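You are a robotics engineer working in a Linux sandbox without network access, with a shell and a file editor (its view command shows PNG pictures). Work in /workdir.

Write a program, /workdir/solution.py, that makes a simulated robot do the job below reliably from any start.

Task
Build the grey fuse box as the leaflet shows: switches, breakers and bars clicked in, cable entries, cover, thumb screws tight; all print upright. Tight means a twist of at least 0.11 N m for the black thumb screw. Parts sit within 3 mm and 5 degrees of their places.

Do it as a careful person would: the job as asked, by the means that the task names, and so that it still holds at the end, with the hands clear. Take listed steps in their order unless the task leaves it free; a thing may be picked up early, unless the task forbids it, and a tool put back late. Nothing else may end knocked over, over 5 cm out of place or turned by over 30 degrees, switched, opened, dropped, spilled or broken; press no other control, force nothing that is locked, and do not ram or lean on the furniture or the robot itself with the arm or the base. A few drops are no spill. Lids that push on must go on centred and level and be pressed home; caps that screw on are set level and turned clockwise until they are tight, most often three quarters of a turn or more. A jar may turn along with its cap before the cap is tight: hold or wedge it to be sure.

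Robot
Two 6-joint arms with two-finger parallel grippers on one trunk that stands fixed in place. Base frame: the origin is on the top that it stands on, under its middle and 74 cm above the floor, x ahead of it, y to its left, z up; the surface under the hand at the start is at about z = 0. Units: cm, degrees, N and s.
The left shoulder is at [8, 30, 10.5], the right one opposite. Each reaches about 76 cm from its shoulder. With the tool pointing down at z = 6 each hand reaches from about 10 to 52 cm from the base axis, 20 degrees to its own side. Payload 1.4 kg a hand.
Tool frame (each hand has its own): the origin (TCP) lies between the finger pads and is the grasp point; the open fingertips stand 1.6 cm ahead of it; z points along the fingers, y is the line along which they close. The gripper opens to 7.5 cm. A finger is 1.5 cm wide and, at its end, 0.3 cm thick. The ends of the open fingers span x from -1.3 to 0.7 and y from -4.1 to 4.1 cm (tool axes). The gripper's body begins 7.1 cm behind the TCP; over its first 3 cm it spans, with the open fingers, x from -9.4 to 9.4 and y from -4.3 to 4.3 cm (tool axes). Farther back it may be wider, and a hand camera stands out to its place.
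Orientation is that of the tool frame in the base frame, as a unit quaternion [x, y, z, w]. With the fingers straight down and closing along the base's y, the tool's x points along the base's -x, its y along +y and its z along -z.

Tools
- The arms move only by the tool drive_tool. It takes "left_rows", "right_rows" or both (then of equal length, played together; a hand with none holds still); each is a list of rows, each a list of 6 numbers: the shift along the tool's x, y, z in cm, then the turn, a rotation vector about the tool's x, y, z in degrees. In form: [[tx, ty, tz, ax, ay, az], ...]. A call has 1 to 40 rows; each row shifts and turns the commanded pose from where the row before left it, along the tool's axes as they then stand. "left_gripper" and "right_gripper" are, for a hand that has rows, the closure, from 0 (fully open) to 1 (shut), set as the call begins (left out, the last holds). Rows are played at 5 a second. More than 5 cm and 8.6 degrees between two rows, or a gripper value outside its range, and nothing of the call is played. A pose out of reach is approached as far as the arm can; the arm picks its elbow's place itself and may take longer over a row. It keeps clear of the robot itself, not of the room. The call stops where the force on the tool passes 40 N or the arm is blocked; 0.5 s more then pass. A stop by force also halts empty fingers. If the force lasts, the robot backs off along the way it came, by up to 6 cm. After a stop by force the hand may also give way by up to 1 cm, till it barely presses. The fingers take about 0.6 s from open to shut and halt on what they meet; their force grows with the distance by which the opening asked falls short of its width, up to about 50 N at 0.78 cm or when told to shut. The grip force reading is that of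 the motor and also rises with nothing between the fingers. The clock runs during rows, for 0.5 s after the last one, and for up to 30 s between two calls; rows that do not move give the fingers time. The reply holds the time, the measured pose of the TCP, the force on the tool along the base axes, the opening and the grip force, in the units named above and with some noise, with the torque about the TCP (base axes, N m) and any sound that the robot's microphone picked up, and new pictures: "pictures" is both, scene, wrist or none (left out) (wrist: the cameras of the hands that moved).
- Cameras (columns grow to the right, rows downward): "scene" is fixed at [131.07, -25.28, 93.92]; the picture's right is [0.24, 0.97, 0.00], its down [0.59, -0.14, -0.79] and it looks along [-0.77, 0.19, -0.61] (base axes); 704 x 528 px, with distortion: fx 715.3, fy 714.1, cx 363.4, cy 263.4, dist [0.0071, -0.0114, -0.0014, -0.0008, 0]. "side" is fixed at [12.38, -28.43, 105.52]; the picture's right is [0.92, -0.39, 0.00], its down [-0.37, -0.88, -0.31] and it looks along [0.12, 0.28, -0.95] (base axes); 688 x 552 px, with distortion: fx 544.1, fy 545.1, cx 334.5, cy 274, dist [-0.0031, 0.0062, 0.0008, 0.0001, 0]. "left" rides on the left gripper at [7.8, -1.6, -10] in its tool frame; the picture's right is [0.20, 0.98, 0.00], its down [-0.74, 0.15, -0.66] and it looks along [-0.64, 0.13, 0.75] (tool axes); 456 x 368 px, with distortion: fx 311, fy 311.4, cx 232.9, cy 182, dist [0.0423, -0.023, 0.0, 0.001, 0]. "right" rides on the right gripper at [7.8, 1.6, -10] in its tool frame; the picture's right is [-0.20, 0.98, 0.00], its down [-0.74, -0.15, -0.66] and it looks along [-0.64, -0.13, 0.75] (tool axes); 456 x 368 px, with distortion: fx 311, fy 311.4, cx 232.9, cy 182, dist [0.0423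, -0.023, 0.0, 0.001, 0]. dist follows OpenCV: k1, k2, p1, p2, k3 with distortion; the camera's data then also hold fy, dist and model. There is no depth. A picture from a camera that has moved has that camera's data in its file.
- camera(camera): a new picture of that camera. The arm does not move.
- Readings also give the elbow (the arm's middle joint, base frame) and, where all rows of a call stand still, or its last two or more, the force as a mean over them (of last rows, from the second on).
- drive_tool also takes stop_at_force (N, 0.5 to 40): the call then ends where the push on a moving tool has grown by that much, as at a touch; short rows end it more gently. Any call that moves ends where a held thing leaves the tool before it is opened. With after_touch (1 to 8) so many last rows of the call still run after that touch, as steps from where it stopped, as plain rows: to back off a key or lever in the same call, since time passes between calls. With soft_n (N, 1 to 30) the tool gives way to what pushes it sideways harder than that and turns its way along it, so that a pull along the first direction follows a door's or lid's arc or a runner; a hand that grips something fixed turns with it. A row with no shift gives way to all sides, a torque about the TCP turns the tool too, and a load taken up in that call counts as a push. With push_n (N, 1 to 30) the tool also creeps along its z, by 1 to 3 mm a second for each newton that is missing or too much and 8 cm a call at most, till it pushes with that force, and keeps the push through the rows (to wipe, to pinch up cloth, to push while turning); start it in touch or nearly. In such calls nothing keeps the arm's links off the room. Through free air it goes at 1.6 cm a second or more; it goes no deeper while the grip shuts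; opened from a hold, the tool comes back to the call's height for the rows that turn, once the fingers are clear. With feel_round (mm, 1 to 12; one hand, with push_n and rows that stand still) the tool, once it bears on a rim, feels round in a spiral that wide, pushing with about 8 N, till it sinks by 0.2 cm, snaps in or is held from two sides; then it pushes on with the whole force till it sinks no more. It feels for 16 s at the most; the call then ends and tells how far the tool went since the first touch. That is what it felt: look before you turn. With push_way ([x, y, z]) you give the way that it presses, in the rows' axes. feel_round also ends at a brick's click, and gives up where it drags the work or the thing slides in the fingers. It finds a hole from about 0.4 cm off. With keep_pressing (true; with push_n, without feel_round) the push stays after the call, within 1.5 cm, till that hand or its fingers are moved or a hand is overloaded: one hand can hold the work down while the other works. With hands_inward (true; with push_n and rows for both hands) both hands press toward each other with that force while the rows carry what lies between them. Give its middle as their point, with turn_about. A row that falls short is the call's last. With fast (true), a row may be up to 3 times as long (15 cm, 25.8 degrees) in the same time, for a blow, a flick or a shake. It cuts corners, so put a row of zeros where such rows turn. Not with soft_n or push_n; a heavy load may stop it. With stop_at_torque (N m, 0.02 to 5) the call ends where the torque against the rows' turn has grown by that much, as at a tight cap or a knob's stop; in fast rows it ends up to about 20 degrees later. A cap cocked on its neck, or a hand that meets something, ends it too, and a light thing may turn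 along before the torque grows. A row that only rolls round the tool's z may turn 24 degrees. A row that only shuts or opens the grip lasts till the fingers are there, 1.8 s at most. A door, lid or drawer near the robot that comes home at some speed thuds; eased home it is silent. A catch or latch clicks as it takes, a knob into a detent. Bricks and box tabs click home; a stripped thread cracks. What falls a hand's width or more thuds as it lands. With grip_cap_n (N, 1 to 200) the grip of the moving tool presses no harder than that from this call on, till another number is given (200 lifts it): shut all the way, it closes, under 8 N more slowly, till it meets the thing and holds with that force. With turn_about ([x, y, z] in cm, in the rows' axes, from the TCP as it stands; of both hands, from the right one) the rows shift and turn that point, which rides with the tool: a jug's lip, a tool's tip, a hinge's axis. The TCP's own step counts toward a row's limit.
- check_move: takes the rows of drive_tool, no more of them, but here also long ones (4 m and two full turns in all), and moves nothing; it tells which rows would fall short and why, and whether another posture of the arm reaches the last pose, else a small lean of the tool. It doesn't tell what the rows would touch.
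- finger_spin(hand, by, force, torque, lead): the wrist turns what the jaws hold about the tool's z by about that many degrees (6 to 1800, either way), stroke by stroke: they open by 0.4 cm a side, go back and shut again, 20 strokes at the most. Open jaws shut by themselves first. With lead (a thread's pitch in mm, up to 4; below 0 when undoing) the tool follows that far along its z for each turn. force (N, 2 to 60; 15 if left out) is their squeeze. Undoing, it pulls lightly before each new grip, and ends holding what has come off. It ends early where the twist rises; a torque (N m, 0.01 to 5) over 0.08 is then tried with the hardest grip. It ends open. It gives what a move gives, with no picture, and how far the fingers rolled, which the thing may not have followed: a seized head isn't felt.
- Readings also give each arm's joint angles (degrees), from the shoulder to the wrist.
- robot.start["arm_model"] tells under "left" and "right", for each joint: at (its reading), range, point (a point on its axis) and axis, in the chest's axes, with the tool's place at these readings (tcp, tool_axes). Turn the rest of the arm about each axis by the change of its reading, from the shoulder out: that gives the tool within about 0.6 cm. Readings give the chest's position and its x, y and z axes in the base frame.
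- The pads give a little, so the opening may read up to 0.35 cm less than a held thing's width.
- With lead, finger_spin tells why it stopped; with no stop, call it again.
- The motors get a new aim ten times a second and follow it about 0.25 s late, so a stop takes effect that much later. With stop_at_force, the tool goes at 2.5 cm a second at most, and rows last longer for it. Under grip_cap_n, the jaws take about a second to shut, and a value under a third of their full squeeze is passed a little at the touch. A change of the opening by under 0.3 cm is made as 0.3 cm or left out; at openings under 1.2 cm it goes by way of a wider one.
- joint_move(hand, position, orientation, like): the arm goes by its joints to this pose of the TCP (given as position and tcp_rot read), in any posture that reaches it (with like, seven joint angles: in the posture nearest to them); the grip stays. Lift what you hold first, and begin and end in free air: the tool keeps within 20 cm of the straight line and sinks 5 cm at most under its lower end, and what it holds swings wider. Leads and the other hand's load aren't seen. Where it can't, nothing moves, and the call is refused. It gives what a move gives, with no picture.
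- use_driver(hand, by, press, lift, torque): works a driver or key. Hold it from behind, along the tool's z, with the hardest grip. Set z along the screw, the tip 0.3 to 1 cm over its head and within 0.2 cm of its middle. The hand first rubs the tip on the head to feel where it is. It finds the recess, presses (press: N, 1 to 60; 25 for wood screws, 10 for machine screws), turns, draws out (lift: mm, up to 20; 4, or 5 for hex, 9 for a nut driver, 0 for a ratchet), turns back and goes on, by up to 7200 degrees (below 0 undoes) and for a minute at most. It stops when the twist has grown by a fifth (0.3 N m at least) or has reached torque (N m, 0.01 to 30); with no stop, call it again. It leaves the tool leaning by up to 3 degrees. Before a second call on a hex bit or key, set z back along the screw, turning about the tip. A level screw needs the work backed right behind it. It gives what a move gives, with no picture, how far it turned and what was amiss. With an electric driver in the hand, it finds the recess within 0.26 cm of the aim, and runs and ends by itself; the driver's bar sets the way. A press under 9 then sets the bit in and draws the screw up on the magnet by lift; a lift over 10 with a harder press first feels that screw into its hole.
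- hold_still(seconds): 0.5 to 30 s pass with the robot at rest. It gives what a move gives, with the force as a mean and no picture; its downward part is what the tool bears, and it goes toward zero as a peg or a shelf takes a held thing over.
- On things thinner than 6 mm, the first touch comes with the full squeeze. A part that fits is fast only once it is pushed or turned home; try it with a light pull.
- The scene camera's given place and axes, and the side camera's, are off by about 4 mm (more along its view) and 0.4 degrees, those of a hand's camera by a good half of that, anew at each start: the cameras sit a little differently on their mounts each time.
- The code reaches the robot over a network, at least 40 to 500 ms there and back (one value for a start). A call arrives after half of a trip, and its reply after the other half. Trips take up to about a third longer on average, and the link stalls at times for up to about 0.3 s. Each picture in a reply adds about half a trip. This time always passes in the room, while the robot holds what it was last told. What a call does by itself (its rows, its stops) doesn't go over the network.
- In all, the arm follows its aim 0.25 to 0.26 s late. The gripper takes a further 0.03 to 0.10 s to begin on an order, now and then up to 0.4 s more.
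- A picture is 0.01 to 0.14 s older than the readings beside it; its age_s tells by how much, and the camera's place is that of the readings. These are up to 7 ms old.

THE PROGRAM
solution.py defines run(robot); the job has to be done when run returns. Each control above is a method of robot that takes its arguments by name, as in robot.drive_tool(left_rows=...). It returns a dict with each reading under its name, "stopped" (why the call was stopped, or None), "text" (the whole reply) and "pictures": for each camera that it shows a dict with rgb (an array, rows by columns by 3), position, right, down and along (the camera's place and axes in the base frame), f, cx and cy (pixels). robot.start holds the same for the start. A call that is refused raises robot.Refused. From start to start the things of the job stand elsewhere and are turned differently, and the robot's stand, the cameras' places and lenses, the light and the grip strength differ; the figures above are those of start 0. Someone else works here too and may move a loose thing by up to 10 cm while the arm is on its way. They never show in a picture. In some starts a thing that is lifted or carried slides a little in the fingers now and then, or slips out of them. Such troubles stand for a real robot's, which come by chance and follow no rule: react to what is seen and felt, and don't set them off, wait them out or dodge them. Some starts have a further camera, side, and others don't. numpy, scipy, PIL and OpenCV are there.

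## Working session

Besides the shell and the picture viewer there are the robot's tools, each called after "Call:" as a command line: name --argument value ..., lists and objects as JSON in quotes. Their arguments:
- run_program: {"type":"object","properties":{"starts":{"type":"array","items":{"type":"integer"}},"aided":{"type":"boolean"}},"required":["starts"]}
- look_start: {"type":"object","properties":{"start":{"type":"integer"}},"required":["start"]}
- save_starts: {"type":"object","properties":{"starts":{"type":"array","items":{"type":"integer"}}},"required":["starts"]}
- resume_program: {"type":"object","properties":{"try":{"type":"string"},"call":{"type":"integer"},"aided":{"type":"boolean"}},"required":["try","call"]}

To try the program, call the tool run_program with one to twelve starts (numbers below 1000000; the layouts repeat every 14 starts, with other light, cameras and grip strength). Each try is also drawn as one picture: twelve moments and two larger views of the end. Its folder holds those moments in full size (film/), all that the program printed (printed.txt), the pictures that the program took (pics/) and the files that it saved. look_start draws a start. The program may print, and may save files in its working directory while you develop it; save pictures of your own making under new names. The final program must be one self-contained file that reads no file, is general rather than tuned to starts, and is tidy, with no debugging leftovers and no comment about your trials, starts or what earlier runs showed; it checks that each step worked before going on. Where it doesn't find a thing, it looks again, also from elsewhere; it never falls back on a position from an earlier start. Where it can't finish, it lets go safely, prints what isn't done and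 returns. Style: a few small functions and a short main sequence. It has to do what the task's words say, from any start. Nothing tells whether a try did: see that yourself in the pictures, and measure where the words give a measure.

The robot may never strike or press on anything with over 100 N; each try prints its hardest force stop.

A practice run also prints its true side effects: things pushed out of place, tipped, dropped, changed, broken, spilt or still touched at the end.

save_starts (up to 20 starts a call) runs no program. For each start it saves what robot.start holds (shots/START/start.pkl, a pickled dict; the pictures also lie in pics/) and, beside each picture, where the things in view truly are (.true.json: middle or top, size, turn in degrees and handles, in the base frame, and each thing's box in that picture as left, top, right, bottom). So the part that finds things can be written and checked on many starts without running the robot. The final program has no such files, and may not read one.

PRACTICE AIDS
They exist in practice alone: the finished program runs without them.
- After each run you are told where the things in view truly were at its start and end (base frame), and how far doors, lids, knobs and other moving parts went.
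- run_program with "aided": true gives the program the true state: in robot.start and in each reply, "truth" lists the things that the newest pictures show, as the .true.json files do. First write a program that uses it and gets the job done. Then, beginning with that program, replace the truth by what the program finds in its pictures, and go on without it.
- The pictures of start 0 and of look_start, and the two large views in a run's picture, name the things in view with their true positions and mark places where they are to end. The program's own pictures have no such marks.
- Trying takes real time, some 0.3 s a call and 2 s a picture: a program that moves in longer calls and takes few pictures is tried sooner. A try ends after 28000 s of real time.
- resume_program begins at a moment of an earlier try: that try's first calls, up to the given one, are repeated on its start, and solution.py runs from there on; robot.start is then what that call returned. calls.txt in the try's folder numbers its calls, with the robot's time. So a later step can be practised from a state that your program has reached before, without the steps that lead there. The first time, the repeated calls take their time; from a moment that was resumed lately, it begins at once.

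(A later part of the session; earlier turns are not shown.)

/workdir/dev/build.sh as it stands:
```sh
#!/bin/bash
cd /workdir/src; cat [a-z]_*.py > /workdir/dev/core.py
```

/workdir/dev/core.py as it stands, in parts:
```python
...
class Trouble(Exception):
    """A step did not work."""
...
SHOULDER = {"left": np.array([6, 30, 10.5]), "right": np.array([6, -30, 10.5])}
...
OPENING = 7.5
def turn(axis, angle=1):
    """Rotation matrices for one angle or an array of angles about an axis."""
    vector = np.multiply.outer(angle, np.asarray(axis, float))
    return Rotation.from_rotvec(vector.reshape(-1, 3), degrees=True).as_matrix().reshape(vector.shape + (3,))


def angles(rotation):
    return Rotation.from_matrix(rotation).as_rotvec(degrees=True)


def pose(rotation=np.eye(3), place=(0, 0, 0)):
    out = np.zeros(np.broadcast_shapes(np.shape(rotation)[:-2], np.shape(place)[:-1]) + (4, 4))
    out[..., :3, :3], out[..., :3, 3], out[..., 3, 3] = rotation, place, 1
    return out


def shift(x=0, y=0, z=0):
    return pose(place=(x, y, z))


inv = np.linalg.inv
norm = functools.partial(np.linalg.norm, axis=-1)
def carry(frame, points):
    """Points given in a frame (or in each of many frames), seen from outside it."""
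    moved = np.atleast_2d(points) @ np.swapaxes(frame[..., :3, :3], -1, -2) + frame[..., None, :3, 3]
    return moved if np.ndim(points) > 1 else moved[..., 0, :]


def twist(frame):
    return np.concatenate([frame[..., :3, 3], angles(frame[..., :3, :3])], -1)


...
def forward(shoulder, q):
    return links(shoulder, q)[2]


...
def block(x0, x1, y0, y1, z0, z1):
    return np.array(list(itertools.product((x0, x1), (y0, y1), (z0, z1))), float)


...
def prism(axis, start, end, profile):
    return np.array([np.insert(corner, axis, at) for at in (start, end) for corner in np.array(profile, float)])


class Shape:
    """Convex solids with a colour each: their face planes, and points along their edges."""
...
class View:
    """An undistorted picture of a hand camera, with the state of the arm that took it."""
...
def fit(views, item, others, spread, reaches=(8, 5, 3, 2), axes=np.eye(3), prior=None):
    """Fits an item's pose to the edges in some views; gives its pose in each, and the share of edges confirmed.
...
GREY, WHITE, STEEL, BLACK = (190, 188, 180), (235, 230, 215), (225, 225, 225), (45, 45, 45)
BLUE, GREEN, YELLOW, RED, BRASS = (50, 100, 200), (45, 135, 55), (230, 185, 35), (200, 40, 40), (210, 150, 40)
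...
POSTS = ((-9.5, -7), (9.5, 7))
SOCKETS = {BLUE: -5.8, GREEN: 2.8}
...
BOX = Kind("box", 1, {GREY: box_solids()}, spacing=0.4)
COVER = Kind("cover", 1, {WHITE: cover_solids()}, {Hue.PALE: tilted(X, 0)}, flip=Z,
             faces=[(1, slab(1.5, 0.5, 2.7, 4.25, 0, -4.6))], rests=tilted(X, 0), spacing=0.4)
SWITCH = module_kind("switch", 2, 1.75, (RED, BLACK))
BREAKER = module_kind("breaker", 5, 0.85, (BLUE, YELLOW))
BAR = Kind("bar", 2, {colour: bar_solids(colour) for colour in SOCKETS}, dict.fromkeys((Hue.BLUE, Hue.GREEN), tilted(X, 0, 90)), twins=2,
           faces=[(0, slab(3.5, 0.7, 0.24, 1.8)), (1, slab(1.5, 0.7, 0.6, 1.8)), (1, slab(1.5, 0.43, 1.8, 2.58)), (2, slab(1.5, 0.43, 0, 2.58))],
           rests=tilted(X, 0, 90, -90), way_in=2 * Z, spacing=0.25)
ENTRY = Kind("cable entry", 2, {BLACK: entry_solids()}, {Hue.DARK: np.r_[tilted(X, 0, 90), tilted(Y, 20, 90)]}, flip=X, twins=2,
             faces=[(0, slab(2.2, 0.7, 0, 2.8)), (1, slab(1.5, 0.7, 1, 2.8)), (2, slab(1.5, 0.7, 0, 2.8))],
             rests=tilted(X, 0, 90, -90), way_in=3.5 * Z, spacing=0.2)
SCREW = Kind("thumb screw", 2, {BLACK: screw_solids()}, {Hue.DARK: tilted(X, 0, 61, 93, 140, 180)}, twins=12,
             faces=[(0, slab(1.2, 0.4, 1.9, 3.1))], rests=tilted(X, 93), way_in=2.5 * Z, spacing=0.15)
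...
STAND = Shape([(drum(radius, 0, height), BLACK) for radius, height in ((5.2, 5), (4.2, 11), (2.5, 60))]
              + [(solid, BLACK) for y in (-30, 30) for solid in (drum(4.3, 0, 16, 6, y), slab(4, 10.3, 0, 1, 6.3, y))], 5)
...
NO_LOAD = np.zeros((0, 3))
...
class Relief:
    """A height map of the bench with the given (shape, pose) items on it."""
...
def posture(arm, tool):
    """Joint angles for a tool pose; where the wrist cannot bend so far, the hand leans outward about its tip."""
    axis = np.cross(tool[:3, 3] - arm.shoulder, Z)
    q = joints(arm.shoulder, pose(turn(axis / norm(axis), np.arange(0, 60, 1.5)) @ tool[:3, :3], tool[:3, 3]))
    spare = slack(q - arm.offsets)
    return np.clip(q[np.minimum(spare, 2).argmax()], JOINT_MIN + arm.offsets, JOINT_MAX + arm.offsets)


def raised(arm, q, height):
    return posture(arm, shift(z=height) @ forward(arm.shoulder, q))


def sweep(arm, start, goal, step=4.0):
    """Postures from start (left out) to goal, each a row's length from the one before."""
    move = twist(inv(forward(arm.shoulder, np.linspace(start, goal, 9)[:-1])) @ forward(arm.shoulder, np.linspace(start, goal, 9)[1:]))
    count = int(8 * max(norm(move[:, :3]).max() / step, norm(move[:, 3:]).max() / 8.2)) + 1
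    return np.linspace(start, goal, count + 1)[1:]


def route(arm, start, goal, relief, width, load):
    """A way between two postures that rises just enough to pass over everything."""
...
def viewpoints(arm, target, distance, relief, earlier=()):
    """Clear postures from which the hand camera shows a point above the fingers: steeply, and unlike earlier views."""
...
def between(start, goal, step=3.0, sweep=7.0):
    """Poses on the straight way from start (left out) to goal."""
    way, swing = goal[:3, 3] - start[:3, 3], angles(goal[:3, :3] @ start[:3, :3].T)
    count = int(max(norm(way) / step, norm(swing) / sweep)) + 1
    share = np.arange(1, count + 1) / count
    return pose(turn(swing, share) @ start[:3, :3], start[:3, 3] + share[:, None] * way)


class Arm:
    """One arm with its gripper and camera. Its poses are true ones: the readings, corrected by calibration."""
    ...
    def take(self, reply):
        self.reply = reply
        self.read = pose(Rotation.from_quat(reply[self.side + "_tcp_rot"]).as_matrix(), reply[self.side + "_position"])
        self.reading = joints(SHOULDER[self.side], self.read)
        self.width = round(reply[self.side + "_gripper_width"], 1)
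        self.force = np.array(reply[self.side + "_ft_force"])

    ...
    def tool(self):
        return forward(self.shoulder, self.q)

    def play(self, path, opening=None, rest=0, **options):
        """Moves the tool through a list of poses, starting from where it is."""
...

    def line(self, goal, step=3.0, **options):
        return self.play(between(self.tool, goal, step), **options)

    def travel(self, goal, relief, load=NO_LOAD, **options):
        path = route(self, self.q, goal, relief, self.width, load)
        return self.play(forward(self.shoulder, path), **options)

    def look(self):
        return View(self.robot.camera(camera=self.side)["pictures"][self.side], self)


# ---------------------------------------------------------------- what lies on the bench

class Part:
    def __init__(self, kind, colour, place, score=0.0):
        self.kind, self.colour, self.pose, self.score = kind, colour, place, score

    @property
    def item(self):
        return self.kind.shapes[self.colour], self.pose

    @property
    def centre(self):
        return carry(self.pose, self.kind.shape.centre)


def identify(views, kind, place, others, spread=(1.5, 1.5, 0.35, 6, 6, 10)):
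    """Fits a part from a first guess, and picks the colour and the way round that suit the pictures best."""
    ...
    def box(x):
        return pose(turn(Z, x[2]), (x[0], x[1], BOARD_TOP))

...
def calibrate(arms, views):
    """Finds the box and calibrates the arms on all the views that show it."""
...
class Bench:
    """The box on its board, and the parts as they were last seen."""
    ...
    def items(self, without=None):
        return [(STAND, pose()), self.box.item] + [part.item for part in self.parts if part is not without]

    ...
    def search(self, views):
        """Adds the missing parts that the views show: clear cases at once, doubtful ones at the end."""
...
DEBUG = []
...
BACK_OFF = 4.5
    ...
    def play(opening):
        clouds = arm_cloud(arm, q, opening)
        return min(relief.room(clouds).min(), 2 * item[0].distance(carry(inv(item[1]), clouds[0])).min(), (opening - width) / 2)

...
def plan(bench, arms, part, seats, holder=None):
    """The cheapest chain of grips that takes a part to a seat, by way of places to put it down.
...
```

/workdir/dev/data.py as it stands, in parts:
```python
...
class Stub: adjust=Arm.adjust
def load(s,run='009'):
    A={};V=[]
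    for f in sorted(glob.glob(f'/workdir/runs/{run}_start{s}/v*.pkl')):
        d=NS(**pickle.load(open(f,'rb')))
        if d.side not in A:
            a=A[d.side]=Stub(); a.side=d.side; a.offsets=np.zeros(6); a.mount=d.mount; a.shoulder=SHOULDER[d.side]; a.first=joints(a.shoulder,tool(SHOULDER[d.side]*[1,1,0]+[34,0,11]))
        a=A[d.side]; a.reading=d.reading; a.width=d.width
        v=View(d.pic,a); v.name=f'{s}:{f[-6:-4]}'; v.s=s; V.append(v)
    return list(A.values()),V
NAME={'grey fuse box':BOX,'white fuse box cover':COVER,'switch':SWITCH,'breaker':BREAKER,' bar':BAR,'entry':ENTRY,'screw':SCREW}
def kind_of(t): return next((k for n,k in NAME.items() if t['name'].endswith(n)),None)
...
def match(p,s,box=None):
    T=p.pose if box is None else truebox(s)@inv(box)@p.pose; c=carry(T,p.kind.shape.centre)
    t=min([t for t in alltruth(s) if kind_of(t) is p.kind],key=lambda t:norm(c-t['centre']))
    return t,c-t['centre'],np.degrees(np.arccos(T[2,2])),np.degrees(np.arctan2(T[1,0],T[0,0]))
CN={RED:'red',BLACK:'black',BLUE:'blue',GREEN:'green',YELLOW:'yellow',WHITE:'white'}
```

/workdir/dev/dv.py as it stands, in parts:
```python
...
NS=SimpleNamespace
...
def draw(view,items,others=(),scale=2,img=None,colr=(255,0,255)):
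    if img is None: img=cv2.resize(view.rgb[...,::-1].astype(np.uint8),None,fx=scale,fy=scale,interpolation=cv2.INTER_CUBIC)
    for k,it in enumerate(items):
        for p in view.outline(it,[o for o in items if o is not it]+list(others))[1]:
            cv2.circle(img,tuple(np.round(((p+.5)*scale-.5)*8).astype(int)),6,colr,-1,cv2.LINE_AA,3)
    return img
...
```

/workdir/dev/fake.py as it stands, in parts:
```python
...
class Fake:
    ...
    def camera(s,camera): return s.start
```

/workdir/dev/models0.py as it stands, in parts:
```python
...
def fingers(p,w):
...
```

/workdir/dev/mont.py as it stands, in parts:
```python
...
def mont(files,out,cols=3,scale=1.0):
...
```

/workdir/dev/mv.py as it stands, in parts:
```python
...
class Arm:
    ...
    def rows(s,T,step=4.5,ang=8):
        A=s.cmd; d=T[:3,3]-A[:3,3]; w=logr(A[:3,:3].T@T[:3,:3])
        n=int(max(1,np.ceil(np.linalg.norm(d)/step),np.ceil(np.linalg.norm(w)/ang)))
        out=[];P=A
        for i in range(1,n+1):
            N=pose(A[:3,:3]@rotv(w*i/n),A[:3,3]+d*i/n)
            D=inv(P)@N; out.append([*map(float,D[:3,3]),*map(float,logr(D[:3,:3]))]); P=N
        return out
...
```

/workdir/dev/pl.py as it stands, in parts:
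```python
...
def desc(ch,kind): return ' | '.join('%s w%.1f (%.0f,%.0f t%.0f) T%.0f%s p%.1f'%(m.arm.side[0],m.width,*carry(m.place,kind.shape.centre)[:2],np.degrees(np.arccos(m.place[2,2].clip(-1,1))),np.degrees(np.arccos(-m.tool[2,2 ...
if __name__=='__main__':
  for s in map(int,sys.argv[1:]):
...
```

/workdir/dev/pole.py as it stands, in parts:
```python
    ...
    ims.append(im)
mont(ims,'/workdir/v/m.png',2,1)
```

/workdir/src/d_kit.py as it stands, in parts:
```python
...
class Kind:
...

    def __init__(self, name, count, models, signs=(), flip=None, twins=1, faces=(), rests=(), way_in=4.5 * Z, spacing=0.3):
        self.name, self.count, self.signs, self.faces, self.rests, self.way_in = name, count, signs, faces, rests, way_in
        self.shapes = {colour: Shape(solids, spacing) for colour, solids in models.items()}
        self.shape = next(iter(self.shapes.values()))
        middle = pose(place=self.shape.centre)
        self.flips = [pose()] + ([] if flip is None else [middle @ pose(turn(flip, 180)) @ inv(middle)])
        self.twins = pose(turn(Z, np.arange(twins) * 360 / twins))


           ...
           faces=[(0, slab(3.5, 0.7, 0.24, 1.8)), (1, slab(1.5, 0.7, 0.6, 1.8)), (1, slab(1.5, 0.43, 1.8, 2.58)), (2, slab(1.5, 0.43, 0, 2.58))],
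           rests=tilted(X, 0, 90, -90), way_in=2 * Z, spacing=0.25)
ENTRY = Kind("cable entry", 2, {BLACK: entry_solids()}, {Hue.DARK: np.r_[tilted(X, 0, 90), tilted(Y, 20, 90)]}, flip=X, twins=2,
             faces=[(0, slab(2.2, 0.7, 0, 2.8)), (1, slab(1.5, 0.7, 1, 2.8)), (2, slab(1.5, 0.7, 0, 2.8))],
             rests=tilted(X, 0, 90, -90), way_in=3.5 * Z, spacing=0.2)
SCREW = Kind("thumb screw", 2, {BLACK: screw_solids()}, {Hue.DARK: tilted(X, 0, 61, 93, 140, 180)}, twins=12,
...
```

```bash
cd /workdir; python3 - <<'E'
s=open('src/f_arm.py').read()
i=s.index("    def line(")
s=s[:i]+'''    def line(self, goal, step=3.0, **options):
        return self.play(between(self.tool, goal, step), **options)

    def steer(self, goal, within=0.12, **options):
        """Goes straight to a pose and corrects for the give in the joints; tells whether it got there unhindered."""
        goal = forward(self.shoulder, posture(self, goal))
        for _ in range(4):
            if self.line(goal, 1.5, **options)["stopped"]:
                return False
            miss = twist(inv(goal) @ self.tool)
            if norm(miss[:3]) < within and norm(miss[3:]) < 8 * within:
                break
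        return True

    def grip(self, opening, **options):
        return self.play([], opening, rest=3, **options)

    def travel(self, goal, relief, load=NO_LOAD, opening=None):
        width = self.width if opening is None else round(opening, 1)
        stopped = self.play(forward(self.shoulder, route(self, self.q, goal, relief, width, load)), opening)["stopped"]
        if stopped:
            raise Trouble(f"the {self.side} arm was stopped: {stopped}")

    def look(self):
        return View(self.robot.camera(camera=self.side)["pictures"][self.side], self)

'''
open('src/f_arm.py','w').write(s)
s=open('src/g_bench.py').read()
s=s.replace("self.kind, self.colour, self.pose, self.score = kind, colour, place, score","self.kind, self.colour, self.pose, self.score, self.seated = kind, colour, place, score, False")
open('src/g_bench.py','w').write(s)
E
cat > src/i_job.py <<'E'

# ---------------------------------------------------------------- handling parts

UNKNOWN = Shape([(block(8, 58, -46, 48, 0, 9.3), GREY), (prism(1, -34, 20, [(50, 0), (64, 27), (80, 27), (80, 0)]), GREY)], 5)
HOME = {"left": np.array([20, -25, 105, 70, 0, 0]), "right": np.array([-20, -25, 105, 70, 0, 0])}
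SURVEY = {"left": [(30, 36), (46, 36), (48, 20), (30, 20), (36, 3), (47, 4), (26, 2), (14, 14), (12, 0)],
          "right": [(16, -35), (30, -30), (44, -26), (52, -10), (34, 0), (24, -8), (20, -22), (12, -10)]}


class Fitter:
    """Both arms and what they know of the bench."""

    def __init__(self, robot):
        self.arms = [Arm(robot, side) for side in SHOULDER]
        relief, views = Relief([(UNKNOWN, pose()), (STAND, pose())]), []
        for arm in self.arms:
            arm.play(forward(arm.shoulder, sweep(arm, arm.q, raised(arm, arm.q, 6))))
            arm.travel(HOME[arm.side], relief)
        for arm in self.arms:
            views += [self.look_at(arm, np.r_[spot, 2], 31, relief) for spot in SURVEY[arm.side]]
            for count in range(3):
                views.append(self.look_at(arm, np.array([36, 1, 2]), 28, relief, views[len(views) - count:]))
        self.bench = Bench(calibrate(self.arms, views), views)
        self.bench.search(views)

    def move(self, arm, goal, relief, **options):
        """Takes one arm to a posture, once the other is out of the way."""
        for other in self.arms:
            if other is not arm and np.abs(other.q - HOME[other.side]).max() > 12:
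                other.travel(HOME[other.side], relief)
        arm.travel(goal, relief, **options)

    def look_at(self, arm, target, distance, relief, earlier=()):
        goal = next(viewpoints(arm, target, distance, relief, earlier), None)
        if goal is None:
            raise Trouble("no clear place to look from")
        self.move(arm, goal, relief, opening=OPENING)
        return arm.look()

    def examine(self, part):
        """Looks closely at a part from two sides."""
        arm, views = self.arms[int(part.centre[1] < 0)], []
        for _ in range(2):
            views.append(self.look_at(arm, part.centre, 16 + part.kind.shape.radius, self.bench.relief(), views))
        found = identify(views, part.kind, part.pose, self.bench.items(part), (1, 1, 0.4, 6, 6, 10))
        part.pose, part.colour, part.score = found.pose, found.colour, found.score

    def follow(self, view, part, spread=(0.5, 0.5, 0.3, 2, 2, 4), axes=np.eye(3), others=None):
        """Brings a part's pose up to date with a view; gives the share of its edges that show where they should."""
        (part.pose,), score = fit([view], part.item, self.bench.items(part) if others is None else others, spread, (12, 7, 4, 3, 2), axes)
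        return score

    def pick(self, part, hold):
        arm, relative = hold.arm, inv(part.pose) @ hold.tool
        self.move(arm, posture(arm, hold.tool @ shift(z=-BACK_OFF)), self.bench.relief(), opening=hold.opening)
        for back in (2.2, 0):
            if self.follow(arm.look(), part) < 0.3:
                raise Trouble(f"the {part.kind.name} has moved")
            if not arm.steer(part.pose @ relative @ shift(z=-back), stop_at_force=12):
                raise Trouble(f"the fingers met something beside the {part.kind.name}")
        offset = twist(inv(part.pose @ relative) @ arm.tool) * (1, 0, 1, 0, 1, 0)
        arm.grip(0)
        self.held = inv(hold.grip @ pose(turn(offset[3:]), offset[:3]))
        self.gap = hold.width
        arm.play(forward(arm.shoulder, np.array([raised(arm, arm.q, height) for height in (0.7, 1.5, 3)])))
        self.check_hold(arm, part)

    def check_hold(self, arm, part):
        """Looks how the part lies between the fingers."""
        if not -0.55 < arm.width - self.gap < 0.2:
            raise Trouble(f"the {part.kind.name} is not in the fingers")
        view, part.pose = arm.look(), arm.tool @ self.held
        part.score = self.follow(view, part, (0.4, 0.06, 0.4, 1, 6, 1), arm.tool[:3, :3])
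        self.held = inv(arm.tool) @ part.pose
        return view

    def bring(self, arm, part, place):
        load = carry(self.held, part.kind.shape.points)
        self.move(arm, posture(arm, place @ inv(self.held)), self.bench.relief(part), load=load)
        return self.check_hold(arm, part)

    def let_go(self, arm, part, opening):
        part.pose = arm.tool @ self.held
        arm.grip(opening)
        arm.play(forward(arm.shoulder, np.array([posture(arm, arm.tool @ shift(z=-back)) for back in (1, 2, 3, BACK_OFF)])))

    def park(self, part, hold):
        arm = hold.arm
        self.bring(arm, part, shift(z=2) @ hold.place)
        arm.steer(shift(z=0.6) @ hold.place @ inv(self.held), 0.2, stop_at_force=10)
        arm.line(shift(z=-1.5) @ arm.tool, 0.25, stop_at_force=5)
        self.let_go(arm, part, hold.opening)


MODULES = ((SWITCH, RED, -6.3), (SWITCH, BLACK, -2.7), *((BREAKER, BLUE if slot < 3 else YELLOW, 1.8 * slot) for slot in range(5)))
STEPS = ([(kind, colour, shift(x, 0, 0.7)) for kind, colour, x in MODULES] + [(BAR, colour, shift(x, 6.7, 0.4)) for colour, x in SOCKETS.items()]
         + [(ENTRY, BLACK, shift(x, -9.35, 0.8)) for x in (-4, 4)] + [(COVER, WHITE, shift(z=3.6))] + [(SCREW, BLACK, shift(*post, 4.8)) for post in POSTS])
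E
cat > dev/rig.py <<'E'
"""dev harness: logging robot proxy, checkpoints, snapshots"""
from data import *
import core,sys,os,re,traceback
K={k.name:k for k in NAME.values()}
G=NS(n=0,last=None,F=None,truth=[],verbose=1,pic=0)
def sounds(r):
    return ' '.join(l for l in r['text'].split('\n') if re.search('sound|hear|click|thud|crack|felt|roll|stopp|twist',l,re.I))[:200]
class Proxy:
    def __init__(s,robot): s.r=robot; s.start=robot.start; s.Refused=robot.Refused
    def __getattr__(s,name):
        f=getattr(s.r,name)
        def call(**k):
            r=f(**k); G.n+=1
            if r.get('truth'): G.truth=r['truth']
            if name not in('camera','check_move'):
                G.last=r; G.lastn=G.n
                side='right' if 'right_rows' in k or k.get('hand')=='right' else 'left'
                snd=sounds(r)
                if G.verbose>1 or snd or r['stopped']:
                    o={a:b for a,b in k.items() if not a.endswith('_rows')}; rows=np.array(k.get(side+'_rows',np.zeros((0,6))))
                    print('   #%d %.0fs %s%d'%(G.n,r['time_s'],side[0],len(rows)),rows.sum(0)[:3],o or '','at',np.array(r[side+'_position']),'F',np.array(r[side+'_ft_force']),'w',r[side+'_gripper_width'],snd)
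            return r
        return call
def state(F):
    B=F.bench
    return dict(arms=[{k:v for k,v in a.__dict__.items() if k not in('robot','reply')} for a in F.arms],box=B.box.pose,parts=[(p.kind.name,p.colour,p.pose,p.score,p.seated) for p in B.parts],
      rest={k:v for k,v in F.__dict__.items() if k not in('arms','bench')},ground=getattr(B,'origin',B.box.pose),dir=G.dir)
def checkpoint(F,tag=''):
    if not os.path.exists('around.npz'): np.savez_compressed('around.npz',s=F.bench.surroundings.astype(np.float32),g=F.bench.ground.height)
    pickle.dump(state(F),open('ck%04d.pkl'%G.lastn,'wb')); print('== ck',G.lastn,tag)
def restore(robot,d,n):
    D=pickle.load(open(f'{d}/ck{n:04d}.pkl','rb')); F=Fitter.__new__(Fitter); F.__dict__.update(D['rest']); F.arms=[]
    for a in D['arms']:
        A=Arm.__new__(Arm); A.__dict__.update(a); A.robot=robot; F.arms.append(A)
        if robot: A.take(robot.start)
    B=F.bench=Bench.__new__(Bench); Z_=np.load(d+'/around.npz'); B.surroundings=Z_['s']; B.ground=Relief([],Z_['g']); B.box=Part(BOX,GREY,D['box']); B.parts=[]
    for k,c,T,sc,se in D['parts']: p=Part(K[k],c,T,sc); p.seated=se; B.parts.append(p)
    G.n=G.lastn=n; G.F=F
    return F
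def look(self):
    r=self.robot.camera(camera=self.side); pic=dict(r['pictures'][self.side]); v=View(pic,self); v.n=G.n
    pic['rgb']=cv2.imencode('.jpg',pic['rgb'][...,::-1],[cv2.IMWRITE_JPEG_QUALITY,97,cv2.IMWRITE_JPEG_SAMPLING_FACTOR,cv2.IMWRITE_JPEG_SAMPLING_FACTOR_444])[1]
    pickle.dump(dict(side=self.side,reading=self.reading,width=self.width,mount=self.mount,offsets=self.offsets,shoulder=self.shoulder,pic=pic,truth=r.get('truth'),
        state=state(G.F) if G.F else None),open('v%04d.pkl'%G.n,'wb'))
    return v
def loadview(d,n):
    D=NS(**pickle.load(open(f'{d}/v{n:04d}.pkl','rb'))); a=Stub(); a.__dict__.update({k:getattr(D,k) for k in('side','reading','width','mount','offsets','shoulder')})
    D.pic['rgb']=cv2.imdecode(D.pic['rgb'],1)[...,::-1]; v=View(D.pic,a); v.n=n; v.D=D; return v
def desc(ch,kind): return ' | '.join('%s w%.1f (%.0f,%.0f t%.0f) T%.0f%s p%.1f'%(m.arm.side[0],m.width,*carry(m.place,kind.shape.centre)[:2],np.degrees(np.arccos(m.place[2,2].clip(-1,1))),np.degrees(np.arccos(-m.tool[2,2].clip(-1,1))),' SK%d'%m.skew if m.skew else '',m.play) for m in ch)
def pname(p): return CN.get(p.colour,'')+' '+p.kind.name
def truth_of(p):
    T=[t for t in G.truth if kind_of(t) is p.kind]
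    if not T: return ''
    t=min(T,key=lambda t:norm(p.centre-t['centre'])); return 'TRUE %s %s y%d t%d'%(t['name'][:9],t['centre'],t['yaw'],t['tilt'])
_follow=Fitter.follow
def follow(self,view,part,*a,**k):
    old=part.pose; c=part.centre; sc=_follow(self,view,part,*a,**k)
    print('  v%d fit %s %.2f at'%(view.n,pname(part),sc),part.centre,'moved',part.centre-c,angles(part.pose[:3,:3]@old[:3,:3].T).round(1),truth_of(part))
    pickle.dump((part.kind.name,part.colour,old,part.pose,sc),open('fits%04d.pkl'%view.n,'ab'))
    return sc
def begin(robot):
    sys.stdout=open('log.txt','w',buffering=1); G.dir=os.getcwd()
    Arm.look=look; Fitter.follow=follow
    return Proxy(robot)
E
cat > dev/show.py <<'E'
"""show.py run n1 n2 ... : views with the fits made in them"""
from rig import *
def fits(d,n):
    out=[]
    if os.path.exists(f'{d}/fits{n:04d}.pkl'):
        f=open(f'{d}/fits{n:04d}.pkl','rb')
        while f.peek(1): out.append(pickle.load(f))
    return out
if __name__=='__main__':
    d=glob.glob('/workdir/runs/'+sys.argv[1]+'*')[0]; ims=[]; sc=float(os.environ.get('S',1.4))
    for n in map(int,sys.argv[2:]):
        v=loadview(d,n); v.rgb=255*(v.rgb/255)**.8; it=[(K[k].shapes[c],T) for k,c,_,T,_ in fits(d,n)]*(not os.environ.get('RAW'))
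        st=v.D.state; oth=[(K[k].shapes[c],T) for k,c,T,_,se in st['parts'] if se] if st else []
        im=draw(v,it,[v.hand]+oth,sc); cv2.putText(im,str(n),(3,14),0,.5,(0,255,255),1); ims.append(im)
    mont(ims,'/workdir/v/m.png',int(os.environ.get('C',2 if sc>1.1 else 3)),1)
E
cat > dev/exp3.py <<'E'
from rig import *
def run(robot):
    robot=begin(robot); F=G.F=Fitter(robot); B=F.bench
    for p in B.parts: print(pname(p),p.centre,'%.2f'%p.score)
    checkpoint(F,'surveyed'); G.verbose=2
    kind,colour,seat=STEPS[0]
    part=next(p for p in B.parts if p.kind is kind and p.colour==colour)
    F.examine(part); print(part.centre,part.score)
    ch=plan(B,F.arms,part,B.box.pose@seat@kind.twins); print(desc(ch,kind))
    F.pick(part,ch[0]); arm=ch[0].arm
    ch=plan(B,F.arms,part,B.box.pose@seat@kind.twins,arm); print(desc(ch,kind))
    v=F.bring(arm,part,B.box.pose@seat@pose(place=kind.way_in))
    F.follow(v,B.box,(.4,.4,.3,.7,.7,1))
    arm.steer(B.box.pose@seat@shift(.5,0,1.5)@inv(F.held))
    checkpoint(F,'above')
    v=F.check_hold(arm,part); F.follow(v,B.box,(.4,.4,.3,.7,.7,1))
    arm.steer(B.box.pose@seat@shift(0,0,1.)@inv(F.held),stop_at_force=10)
    for f in (6,12,20,28):
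        arm.line(shift(z=-3)@arm.tool,.5,stop_at_force=f); print(arm.reply['text'][:0],twist(inv(B.box.pose@seat)@arm.tool@F.held))
        v=F.check_hold(arm,part); F.follow(v,B.box,(.4,.4,.3,.7,.7,1)); print('   seen',twist(inv(B.box.pose@seat)@part.pose))
    print(arm.reply['text'])
    F.let_go(arm,part,ch[0].opening); F.follow(arm.look(),part)
    checkpoint(F,'first in')
E
cat > solution.py <<'E'
import sys
sys.path.insert(0,'/workdir/dev')
def run(robot):
    import exp3; exp3.run(robot)
E
bash dev/build.sh; dev/py -c "import rig"
```

```text
(no output)
```

Call:
run_program --starts '[1]' --aided true

```text
start 1: the program ran to its end; ended at 131 s after 83 calls; force stops 0; side effects: unit main switch is still touched; picture: runs/010_start1/film.png
truly, at the start (base frame, cm): black cable entry middle [22.5, -6.0, 2.6], turned -13.0 degrees; black cable entry middle [16.6, -5.3, 1.4], turned 131.0 degrees; white fuse box cover middle [39.5, -26.0, 3.3], turned -90.0 degrees; red main switch middle [41.5, 23.6, 5.0], turned -90.0 degrees; black trip switch middle [41.5, 16.6, 5.0], turned -90.0 degrees; blue circuit breaker middle [28.5, 15.6, 5.0], turned -90.0 degrees; blue circuit breaker middle [28.5, 25.2, 5.0], turned -90.0 degrees; blue circuit breaker middle [28.5, 30.0, 5.0], turned -90.0 degrees; yellow circuit breaker middle [28.5, 20.4, 5.0], turned -90.0 degrees; yellow circuit breaker middle [28.5, 34.8, 5.0], turned -90.0 degrees; blue neutral bar middle [49.7, 24.1, 1.9], turned -125.0 degrees; green earth bar middle [49.9, 33.3, 1.9], turned 3.0 degrees; black thumb screw middle [13.6, -12.1, 1.3], turned 14.0 degrees; black thumb screw middle [20.5, -24.2, 1.9], turned 28.0 degrees; grey fuse box middle [36.0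, 0.0, 4.2], turned -90.0 degrees; fuse box kit board middle [36.0, 0.0, 1.5], turned -90.0 degrees
truly, at the end (base frame, cm): black cable entry middle [22.5, -6.0, 2.6], turned -13.0 degrees; black cable entry middle [16.6, -5.3, 1.4], turned 131.0 degrees; white fuse box cover middle [39.5, -26.0, 3.3], turned -90.0 degrees; red main switch middle [36.0, 6.3, 5.7], turned -90.0 degrees; black trip switch middle [41.5, 16.6, 5.0], turned -90.0 degrees; blue circuit breaker middle [28.5, 15.6, 5.0], turned -90.0 degrees; blue circuit breaker middle [28.5, 25.2, 5.0], turned -90.0 degrees; blue circuit breaker middle [28.5, 30.0, 5.0], turned -90.0 degrees; yellow circuit breaker middle [28.5, 20.4, 5.0], turned -90.0 degrees; yellow circuit breaker middle [28.5, 34.8, 5.0], turned -90.0 degrees; blue neutral bar middle [49.7, 24.1, 1.9], turned -125.0 degrees; green earth bar middle [49.9, 33.3, 1.9], turned 3.0 degrees; black thumb screw middle [13.6, -12.1, 1.3], turned 14.0 degrees; black thumb screw middle [20.5, -24.2, 1.9], turned 28.0 degrees; grey fuse box middle [36.0, 0.0, 4.2], turned -90.0 degrees; fuse box kit board middle [36.0, 0.0, 1.5], turned -90.0 degrees
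```

```bash
cd /workdir; cat runs/010_start1/log.txt | cut -c1-220; tail -3 runs/010_start1/calls.txt | cut -c1-200
```

```text
white cover [ 39.5  -26.04   3.24] 0.58
red switch [41.63 23.75  4.5 ] 0.60
yellow breaker [28.56 34.91  4.7 ] 0.62
yellow breaker [28.5  20.55  4.55] 0.69
blue breaker [28.59 15.85  4.75] 0.78
blue breaker [28.62 25.42  4.62] 0.79
blue breaker [28.54 30.15  4.6 ] 0.68
black switch [41.66 16.76  4.9 ] 0.75
green bar [50.04 33.32  1.8 ] 0.72
blue bar [49.83 24.21  1.99] 0.72
black cable entry [16.65 -5.07  1.41] 0.58
black cable entry [22.51 -5.81  2.48] 0.73
black thumb screw [ 13.57 -11.92   1.17] 0.59
black thumb screw [ 20.22 -24.4    1.31] 0.37
== ck 50 surveyed
   #52 89s r14 [-23.11 -32.84  -6.67]  at [ 26.97 -36.8   22.3 ] F [2.1 0.5 3.9] w 7.5 
   #53 92s l11 [ -1.34 -14.63  12.75] {'left_gripper': 0.0} at [40.81 26.59 13.31] F [-3.6 -0.8 -2.5] w 7.5 
   #55 94s l5 [4.45 1.51 1.  ] {'left_gripper': 0.0} at [38.49 22.46 13.38] F [ 5.5 -1.1  3.6] w 7.5 
[41.8  23.82  4.85] 0.4193765802404622
l w4.5 (42,24 t1) T19 p0.6 | l w4.5 (36,6 t0) T20 p0.6
   #57 101s l20 [-2.19  8.3   0.45] {'left_gripper': 0.10666666666666669} at [41.44 25.75 12.51] F [-4.5  0.9 -3.2] w 6.7 
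  v58 fit red switch 0.86 at [41.57 23.68  4.87] moved [-0.23 -0.14  0.02] [-0.1  0.6 -0.2] TRUE red main  [41.5, 23.6, 5.0] y-90 t0
   #59 103s l2 [-0.24  0.11  2.48] {'stop_at_force': 12} at [41.62 24.82 10.44] F [4.9 0.3 1.3] w 6.7 
   #60 104s l1 [ 0.04 -0.07  0.23] {'stop_at_force': 12} at [41.59 24.8  10.14] F [ 0.1 -0.3  0.9] w 6.7 
  v61 fit red switch 0.73 at [41.58 23.58  4.89] moved [ 0.02 -0.11  0.02] [-0.2 -0.  -0.2] TRUE red main  [41.5, 23.6, 5.0] y-90 t0
   #62 106s l2 [-0.19 -0.02  2.15] {'stop_at_force': 12} at [41.46 23.92  8.19] F [1.  1.2 1.8] w 6.7 
   #63 107s l3 [0. 0. 0.] {'left_gripper': 1.0} at [41.47 23.91  8.06] F [0.5 0.3 0. ] w 4.46 
   #64 109s l3 [-0.96 -0.   -2.84]  at [41.34 23.9  10.68] F [-3.8  0.5 -4.8] w 4.46 
  v65 fit red switch 0.69 at [41.32 23.62  7.5 ] moved [-0.01  0.06  0.12] [ 0.1 -0.1  0.1] TRUE red main  [41.2, 23.6, 7.6] y-90 t1
l w4.7 (36,6 t0) T20 p0.4
   #66 113s l12 [-18.05  -4.9    3.96]  at [36.06  5.33 12.28] F [ 2.7 -0.9  0.8] w 4.46 
  v67 fit red switch 0.63 at [35.98  5.21  9.07] moved [ 0.01 -0.01 -0.03] [ 0.2 -0.1  0.1] TRUE red main  [35.8, 5.1, 9.0] y-90 t1
  v67 fit  box 0.85 at [36.12  0.13  4.31] moved [ 0.04 -0.01  0.11] [-0.1  0.1 -0.1] TRUE grey fuse [36.0, 0.0, 4.2] y-90 t0
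   #68 114s l2 [1.31 0.14 1.45]  at [36.18  6.04 10.53] F [ 6.2 -4.4  0.3] w 4.46 
== ck 68 above
  v69 fit red switch 0.61 at [36.12  5.89  7.32] moved [ 0. -0. -0.] [-0.  -0.1  0. ] TRUE red main  [35.9, 5.8, 7.3] y-90 t1
  v69 fit  box 0.73 at [36.13  0.09  4.37] moved [ 0.01 -0.04  0.05] [-0.1  0.1 -0.1] TRUE grey fuse [36.0, 0.0, 4.2] y-90 t0
   #70 116s l1 [0.67 0.06 0.3 ] {'stop_at_force': 10} at [36.28  6.63  9.91] F [ 4.3 -2.8  0.3] w 4.46 
   #71 117s l1 [-0.09 -0.02 -0.09] {'stop_at_force': 10} at [36.27  6.64  9.9 ] F [ 0.  -0.9 -2.5] w 4.46 
   #72 118s l1 [-0.1  -0.01 -0.1 ] {'stop_at_force': 10} at [36.3   6.67  9.98] F [-4.6  1.3 -4.5] w 4.46 
   #73 120s l7 [ 1.01 -0.03  2.83] {'stop_at_force': 6} at [36.24  6.55  9.01] F [ 0.4 -0.8 -0.4] w 4.46 stopped in row 6 (left hand): the force on the tool changed by as much as was asked; the commanded pose now lies on
 [ 0.07  0.01 -0.01  0.18 -0.34  0.03]
  v74 fit red switch 0.67 at [36.19  6.33  5.79] moved [-0.   -0.02 -0.01] [ 0.   0.1 -0. ] TRUE red main  [36.0, 6.3, 5.8] y-90 t1
  v74 fit  box 0.52 at [36.1   0.05  4.31] moved [-0.03 -0.04 -0.06] [-0.3 -0.1  0.1] TRUE grey fuse [36.0, 0.0, 4.2] y-90 t0
   seen [ 0.04  0.04  0.06  0.02 -0.02 -0.1 ]
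   #75 122s l7 [ 1.02 -0.04  2.82] {'stop_at_force': 12} at [36.14  6.66  9.03] F [-1.9  0.9 -0.4] w 4.46 stopped in row 6 (left hand): the force on the tool changed by as much as was asked; the commanded pose now lies o
 [-0.02 -0.01  0.09  0.41 -0.43  0.05]
  v76 fit red switch 0.69 at [36.11  6.42  5.82] moved [0.   0.   0.01] [-0.1 -0.   0. ] TRUE red main  [36.0, 6.3, 5.9] y-90 t1
  v76 fit  box 0.71 at [36.09  0.09  4.28] moved [-0.01  0.04 -0.03] [ 0.3  0.  -0. ] TRUE grey fuse [36.0, 0.0, 4.2] y-90 t0
   seen [ 0.03 -0.    0.1   0.44 -0.77  0.08]
   #77 125s l7 [ 1.04 -0.06  2.82] {'stop_at_force': 20} at [36.11  6.67  8.87] F [-0.3  0.9 14.7] w 4.46 
 [ 0.16  0.09 -0.05  1.45 -1.93 -0.01]
  v78 fit red switch 0.67 at [36.14  6.36  5.68] moved [-0.  0.  0.] [-0. -0. -0.] TRUE red main  [36.0, 6.3, 5.8] y-90 t2
  v78 fit  box 0.60 at [36.06  0.04  4.23] moved [-0.03 -0.05 -0.05] [-0.2  0.1  0. ] TRUE grey fuse [36.0, 0.0, 4.2] y-90 t0
   seen [ 0.1   0.13  0.02  1.57 -1.78 -0.06]
   #79 127s l7 [ 1.1  -0.12  2.79] {'stop_at_force': 28} at [36.07  6.51  8.45] F [ 0.1  3.8 27.6] w 4.48 heard: snap
 [ 0.54  0.17 -0.36  2.22 -4.1   0.03]
  v80 fit red switch 0.58 at [36.11  6.17  5.28] moved [-0.02  0.1  -0.01] [4.  1.  0.4] TRUE red main  [36.0, 6.3, 5.7] y-90 t0
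  v80 fit  box 0.61 at [36.   -0.01  3.85] moved [-0.06 -0.05 -0.38] [ 0.1  0.2 -0.3] TRUE grey fuse [36.0, 0.0, 4.2] y-90 t0
   seen [ 0.14  0.11 -0.01  1.45 -0.21  0.68]
time_s: 127.2
left_position: [36.07, 6.51, 8.45]
left_tcp_rot: [0.698, 0.685, -0.129, 0.161]
left_ft_force: [0.1, 3.8, 27.6]
left_torque: [0.5, 1.39, -0.48]
left_gripper_width: 4.48
left_finger_force: 50.0
left_joint angles: [35.5, 15.1, 0.0, 96.5, 52.2, 72.4, -53.1]
left_elbow: [13.19, 24.81, 36.01]
right_position: [26.95, -36.79, 22.25]
right_tcp_rot: [0.149, 0.952, -0.031, 0.264]
right_ft_force: [-0.6, 0.6, -0.1]
right_torque: [0.0, -0.05, 0.02]
right_gripper_width: 7.5
right_finger_force: 0.1
right_joint angles: [-19.2, -25.4, 0.0, 103.9, 70.7, 88.3, -0.8]
right_elbow: [-2.8, -26.89, 34.38]
left joints allow a turn about the tool's z of: [60.0, -180.0]
chest position: [0.01, -0.01, 10.5]
chest axes: [[1.0, 0.0, 0.0003], [0.0, 1.0, 0.0001], [-0.0003, -0.0001, 1.0]]
heard: snap
   #81 129s l3 [0. 0. 0.] {'left_gripper': 0.21333333333333326} at [36.69  6.47  8.47] F [-1.   4.8 26.2] w 5.88 
   #82 131s l4 [ 0.11  0.07 -4.51]  at [36.82  6.91  8.82] F [-4.9  0.2  3.3] w 5.88 
  v83 fit red switch 0.65 at [36.24  6.5   5.6 ] moved [0.13 0.33 0.32] [ 0.6  1.  -0.2] TRUE red main  [36.0, 6.3, 5.7] y-90 t0
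== ck 82 first in
81 129.0 s drive_tool
82 130.6 s drive_tool
83 130.8 s camera
```

```bash
cd /workdir; python3 - <<'E'
s=open('src/i_job.py').read()
i=s.index("\n\nMODULES =")
s=s[:i]+'''
    def line_up(self, arm, part, seat, offset):
        """Sees the held part and the box in one picture, and steers the part to an offset from its seat."""
        self.follow(self.check_hold(arm, part), self.bench.box, (0.3, 0.3, 0.3, 0.5, 0.5, 0.7))
        return arm.steer(self.bench.box.pose @ seat @ pose(place=offset) @ inv(self.held), 0.1, stop_at_force=9)

    def press(self, arm):
        """Pushes straight down, harder and harder, until something snaps."""
        for force in (14, 24, 34):
            if "snap" in arm.line(shift(z=-10) @ arm.tool, 0.6, stop_at_force=force)["text"]:
                return True
        return False

    def insert(self, part, hold):
        arm, way_in = hold.arm, np.array(part.kind.way_in)
        seat = inv(self.bench.box.pose) @ hold.place
        self.bring(arm, part, hold.place @ pose(place=way_in))
        for offset in (way_in * (0.15, 0, 1) - 0.4 * Z,) * 2 + (0.15 * Z,):
            self.line_up(arm, part, seat, offset)
        print("   before press", twist(inv(self.bench.box.pose @ seat) @ arm.tool @ self.held))
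        part.seated = self.press(arm)
        print("   after press", part.seated, twist(inv(self.bench.box.pose @ seat) @ arm.tool @ self.held))
        self.let_go(arm, part, hold.opening)
        self.follow(arm.look(), part)

    def mount(self, kind, colour, seat):
        part = max((part for part in self.bench.parts if part.kind is kind and part.colour == colour and not part.seated), key=lambda part: part.score)
        while True:
            self.examine(part)
            seats = self.bench.box.pose @ seat @ kind.twins
            hold = plan(self.bench, self.arms, part, seats)[0]
            self.pick(part, hold)
            hold = plan(self.bench, self.arms, part, seats, hold.arm)[0]
            if hold.seat:
                return self.insert(part, hold)
            self.park(part, hold)
'''+s[i:]
s=s.replace("""        self.move(arm, posture(arm, place @ inv(self.held)), self.bench.relief(part), load=load)
        return self.check_hold(arm, part)""","""        self.move(arm, posture(arm, place @ inv(self.held)), self.bench.relief(part), load=load)""")
s=s.replace("""        self.bring(arm, part, shift(z=2) @ hold.place)
""","""        self.bring(arm, part, shift(z=2) @ hold.place)
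        self.check_hold(arm, part)
""")
open('src/i_job.py','w').write(s)
s=open('src/d_kit.py').read()
s=s.replace("way_in=2 * Z","way_in=1.5 * Z").replace("way_in=3.5 * Z","way_in=3.7 * Z").replace("way_in=4.5 * Z","way_in=3 * Z")
open('src/d_kit.py','w').write(s)
s=open('dev/rig.py').read()
s=s.replace("""    return ' '.join(l for l in r['text'].split('\\n') if re.search('sound|hear|click|thud|crack|felt|roll|stopp|twist',l,re.I))[:200]""",
"""    t=' '.join(l for l in r['text'].split('\\n') if not re.match(r'time_s|left_|right_|chest|(left|right) joints allow',l))
    return re.sub(r' \\((left|right) hand\\): the force on the tool changed by as much as was asked.*?(?=heard|$)',' (touch) ',t)[:260]""")
s=s.replace("def begin(robot):","""_plan=core.plan
def plan(B,arms,part,*a):
    ch=_plan(B,arms,part,*a); print(' plan',pname(part),'c%.0f'%DEBUG[-1][-1],desc(ch,part.kind)); return ch
_examine=Fitter.examine
def examine(self,part):
    if G.last: checkpoint(self,pname(part))
    c=part.centre; r=_examine(self,part); print(' examined v%d'%G.n,pname(part),'%.2f'%part.score,part.centre,'moved',part.centre-c,'t%.0f'%np.degrees(np.arccos(part.pose[2,2].clip(-1,1))),truth_of(part)); return r
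def begin(robot):
    core.plan=plan; Fitter.examine=examine""")
open('dev/rig.py','w').write(s)
E
cat > dev/exp3.py <<'E'
from rig import *
def run(robot):
    robot=begin(robot); F=restore(robot,'/workdir/runs/010_start1',82); B=F.bench
    next(p for p in B.parts if p.colour==RED).seated=True
    try:
        for step in STEPS[1:12]: F.mount(*step)
        checkpoint(F,'cover on')
    except Exception: traceback.print_exc(file=sys.stdout)
E
bash dev/build.sh; dev/py -c "import rig"
```

```text
(no output)
```

Call:
resume_program --try "010_start1" --call 82 --aided true

```text
start 1: the program ran to its end; ended at 237 s after 79 calls; force stops 0; side effects: none; picture: runs/011_start1/film.png
truly, at the start (base frame, cm): black cable entry middle [22.5, -6.0, 2.6], turned -13.0 degrees; black cable entry middle [16.6, -5.3, 1.4], turned 131.0 degrees; white fuse box cover middle [39.5, -26.0, 3.3], turned -90.0 degrees; red main switch middle [41.5, 23.6, 5.0], turned -90.0 degrees; black trip switch middle [41.5, 16.6, 5.0], turned -90.0 degrees; blue circuit breaker middle [28.5, 15.6, 5.0], turned -90.0 degrees; blue circuit breaker middle [28.5, 25.2, 5.0], turned -90.0 degrees; blue circuit breaker middle [28.5, 30.0, 5.0], turned -90.0 degrees; yellow circuit breaker middle [28.5, 20.4, 5.0], turned -90.0 degrees; yellow circuit breaker middle [28.5, 34.8, 5.0], turned -90.0 degrees; blue neutral bar middle [49.7, 24.1, 1.9], turned -125.0 degrees; green earth bar middle [49.9, 33.3, 1.9], turned 3.0 degrees; black thumb screw middle [13.6, -12.1, 1.3], turned 14.0 degrees; black thumb screw middle [20.5, -24.2, 1.9], turned 28.0 degrees; grey fuse box middle [36.0, 0.0, 4.2], turned -90.0 degrees; fuse box kit board middle [36.0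, 0.0, 1.5], turned -90.0 degrees
truly, at the end (base frame, cm): black cable entry middle [22.5, -6.0, 2.6], turned -13.0 degrees; black cable entry middle [16.6, -5.3, 1.4], turned 131.0 degrees; white fuse box cover middle [39.5, -26.0, 3.3], turned -90.0 degrees; red main switch middle [36.0, 6.3, 5.7], turned -90.0 degrees; black trip switch middle [36.0, 2.7, 5.8], turned -90.0 degrees; blue circuit breaker middle [28.3, 15.7, 5.0], turned -86.0 degrees; blue circuit breaker middle [36.0, 0.0, 5.7], turned -90.0 degrees; blue circuit breaker middle [28.5, 30.0, 5.0], turned -90.0 degrees; yellow circuit breaker middle [28.5, 20.4, 5.0], turned -90.0 degrees; yellow circuit breaker middle [28.5, 34.8, 5.0], turned -90.0 degrees; blue neutral bar middle [49.7, 24.1, 1.9], turned -125.0 degrees; green earth bar middle [49.9, 33.3, 1.9], turned 3.0 degrees; black thumb screw middle [13.6, -12.1, 1.3], turned 14.0 degrees; black thumb screw middle [20.5, -24.2, 1.9], turned 28.0 degrees; grey fuse box middle [36.0, 0.0, 4.2], turned -90.0 degrees; fuse box kit board middle [36.0, 0.0, 1.5], turned -90.0 degrees
```

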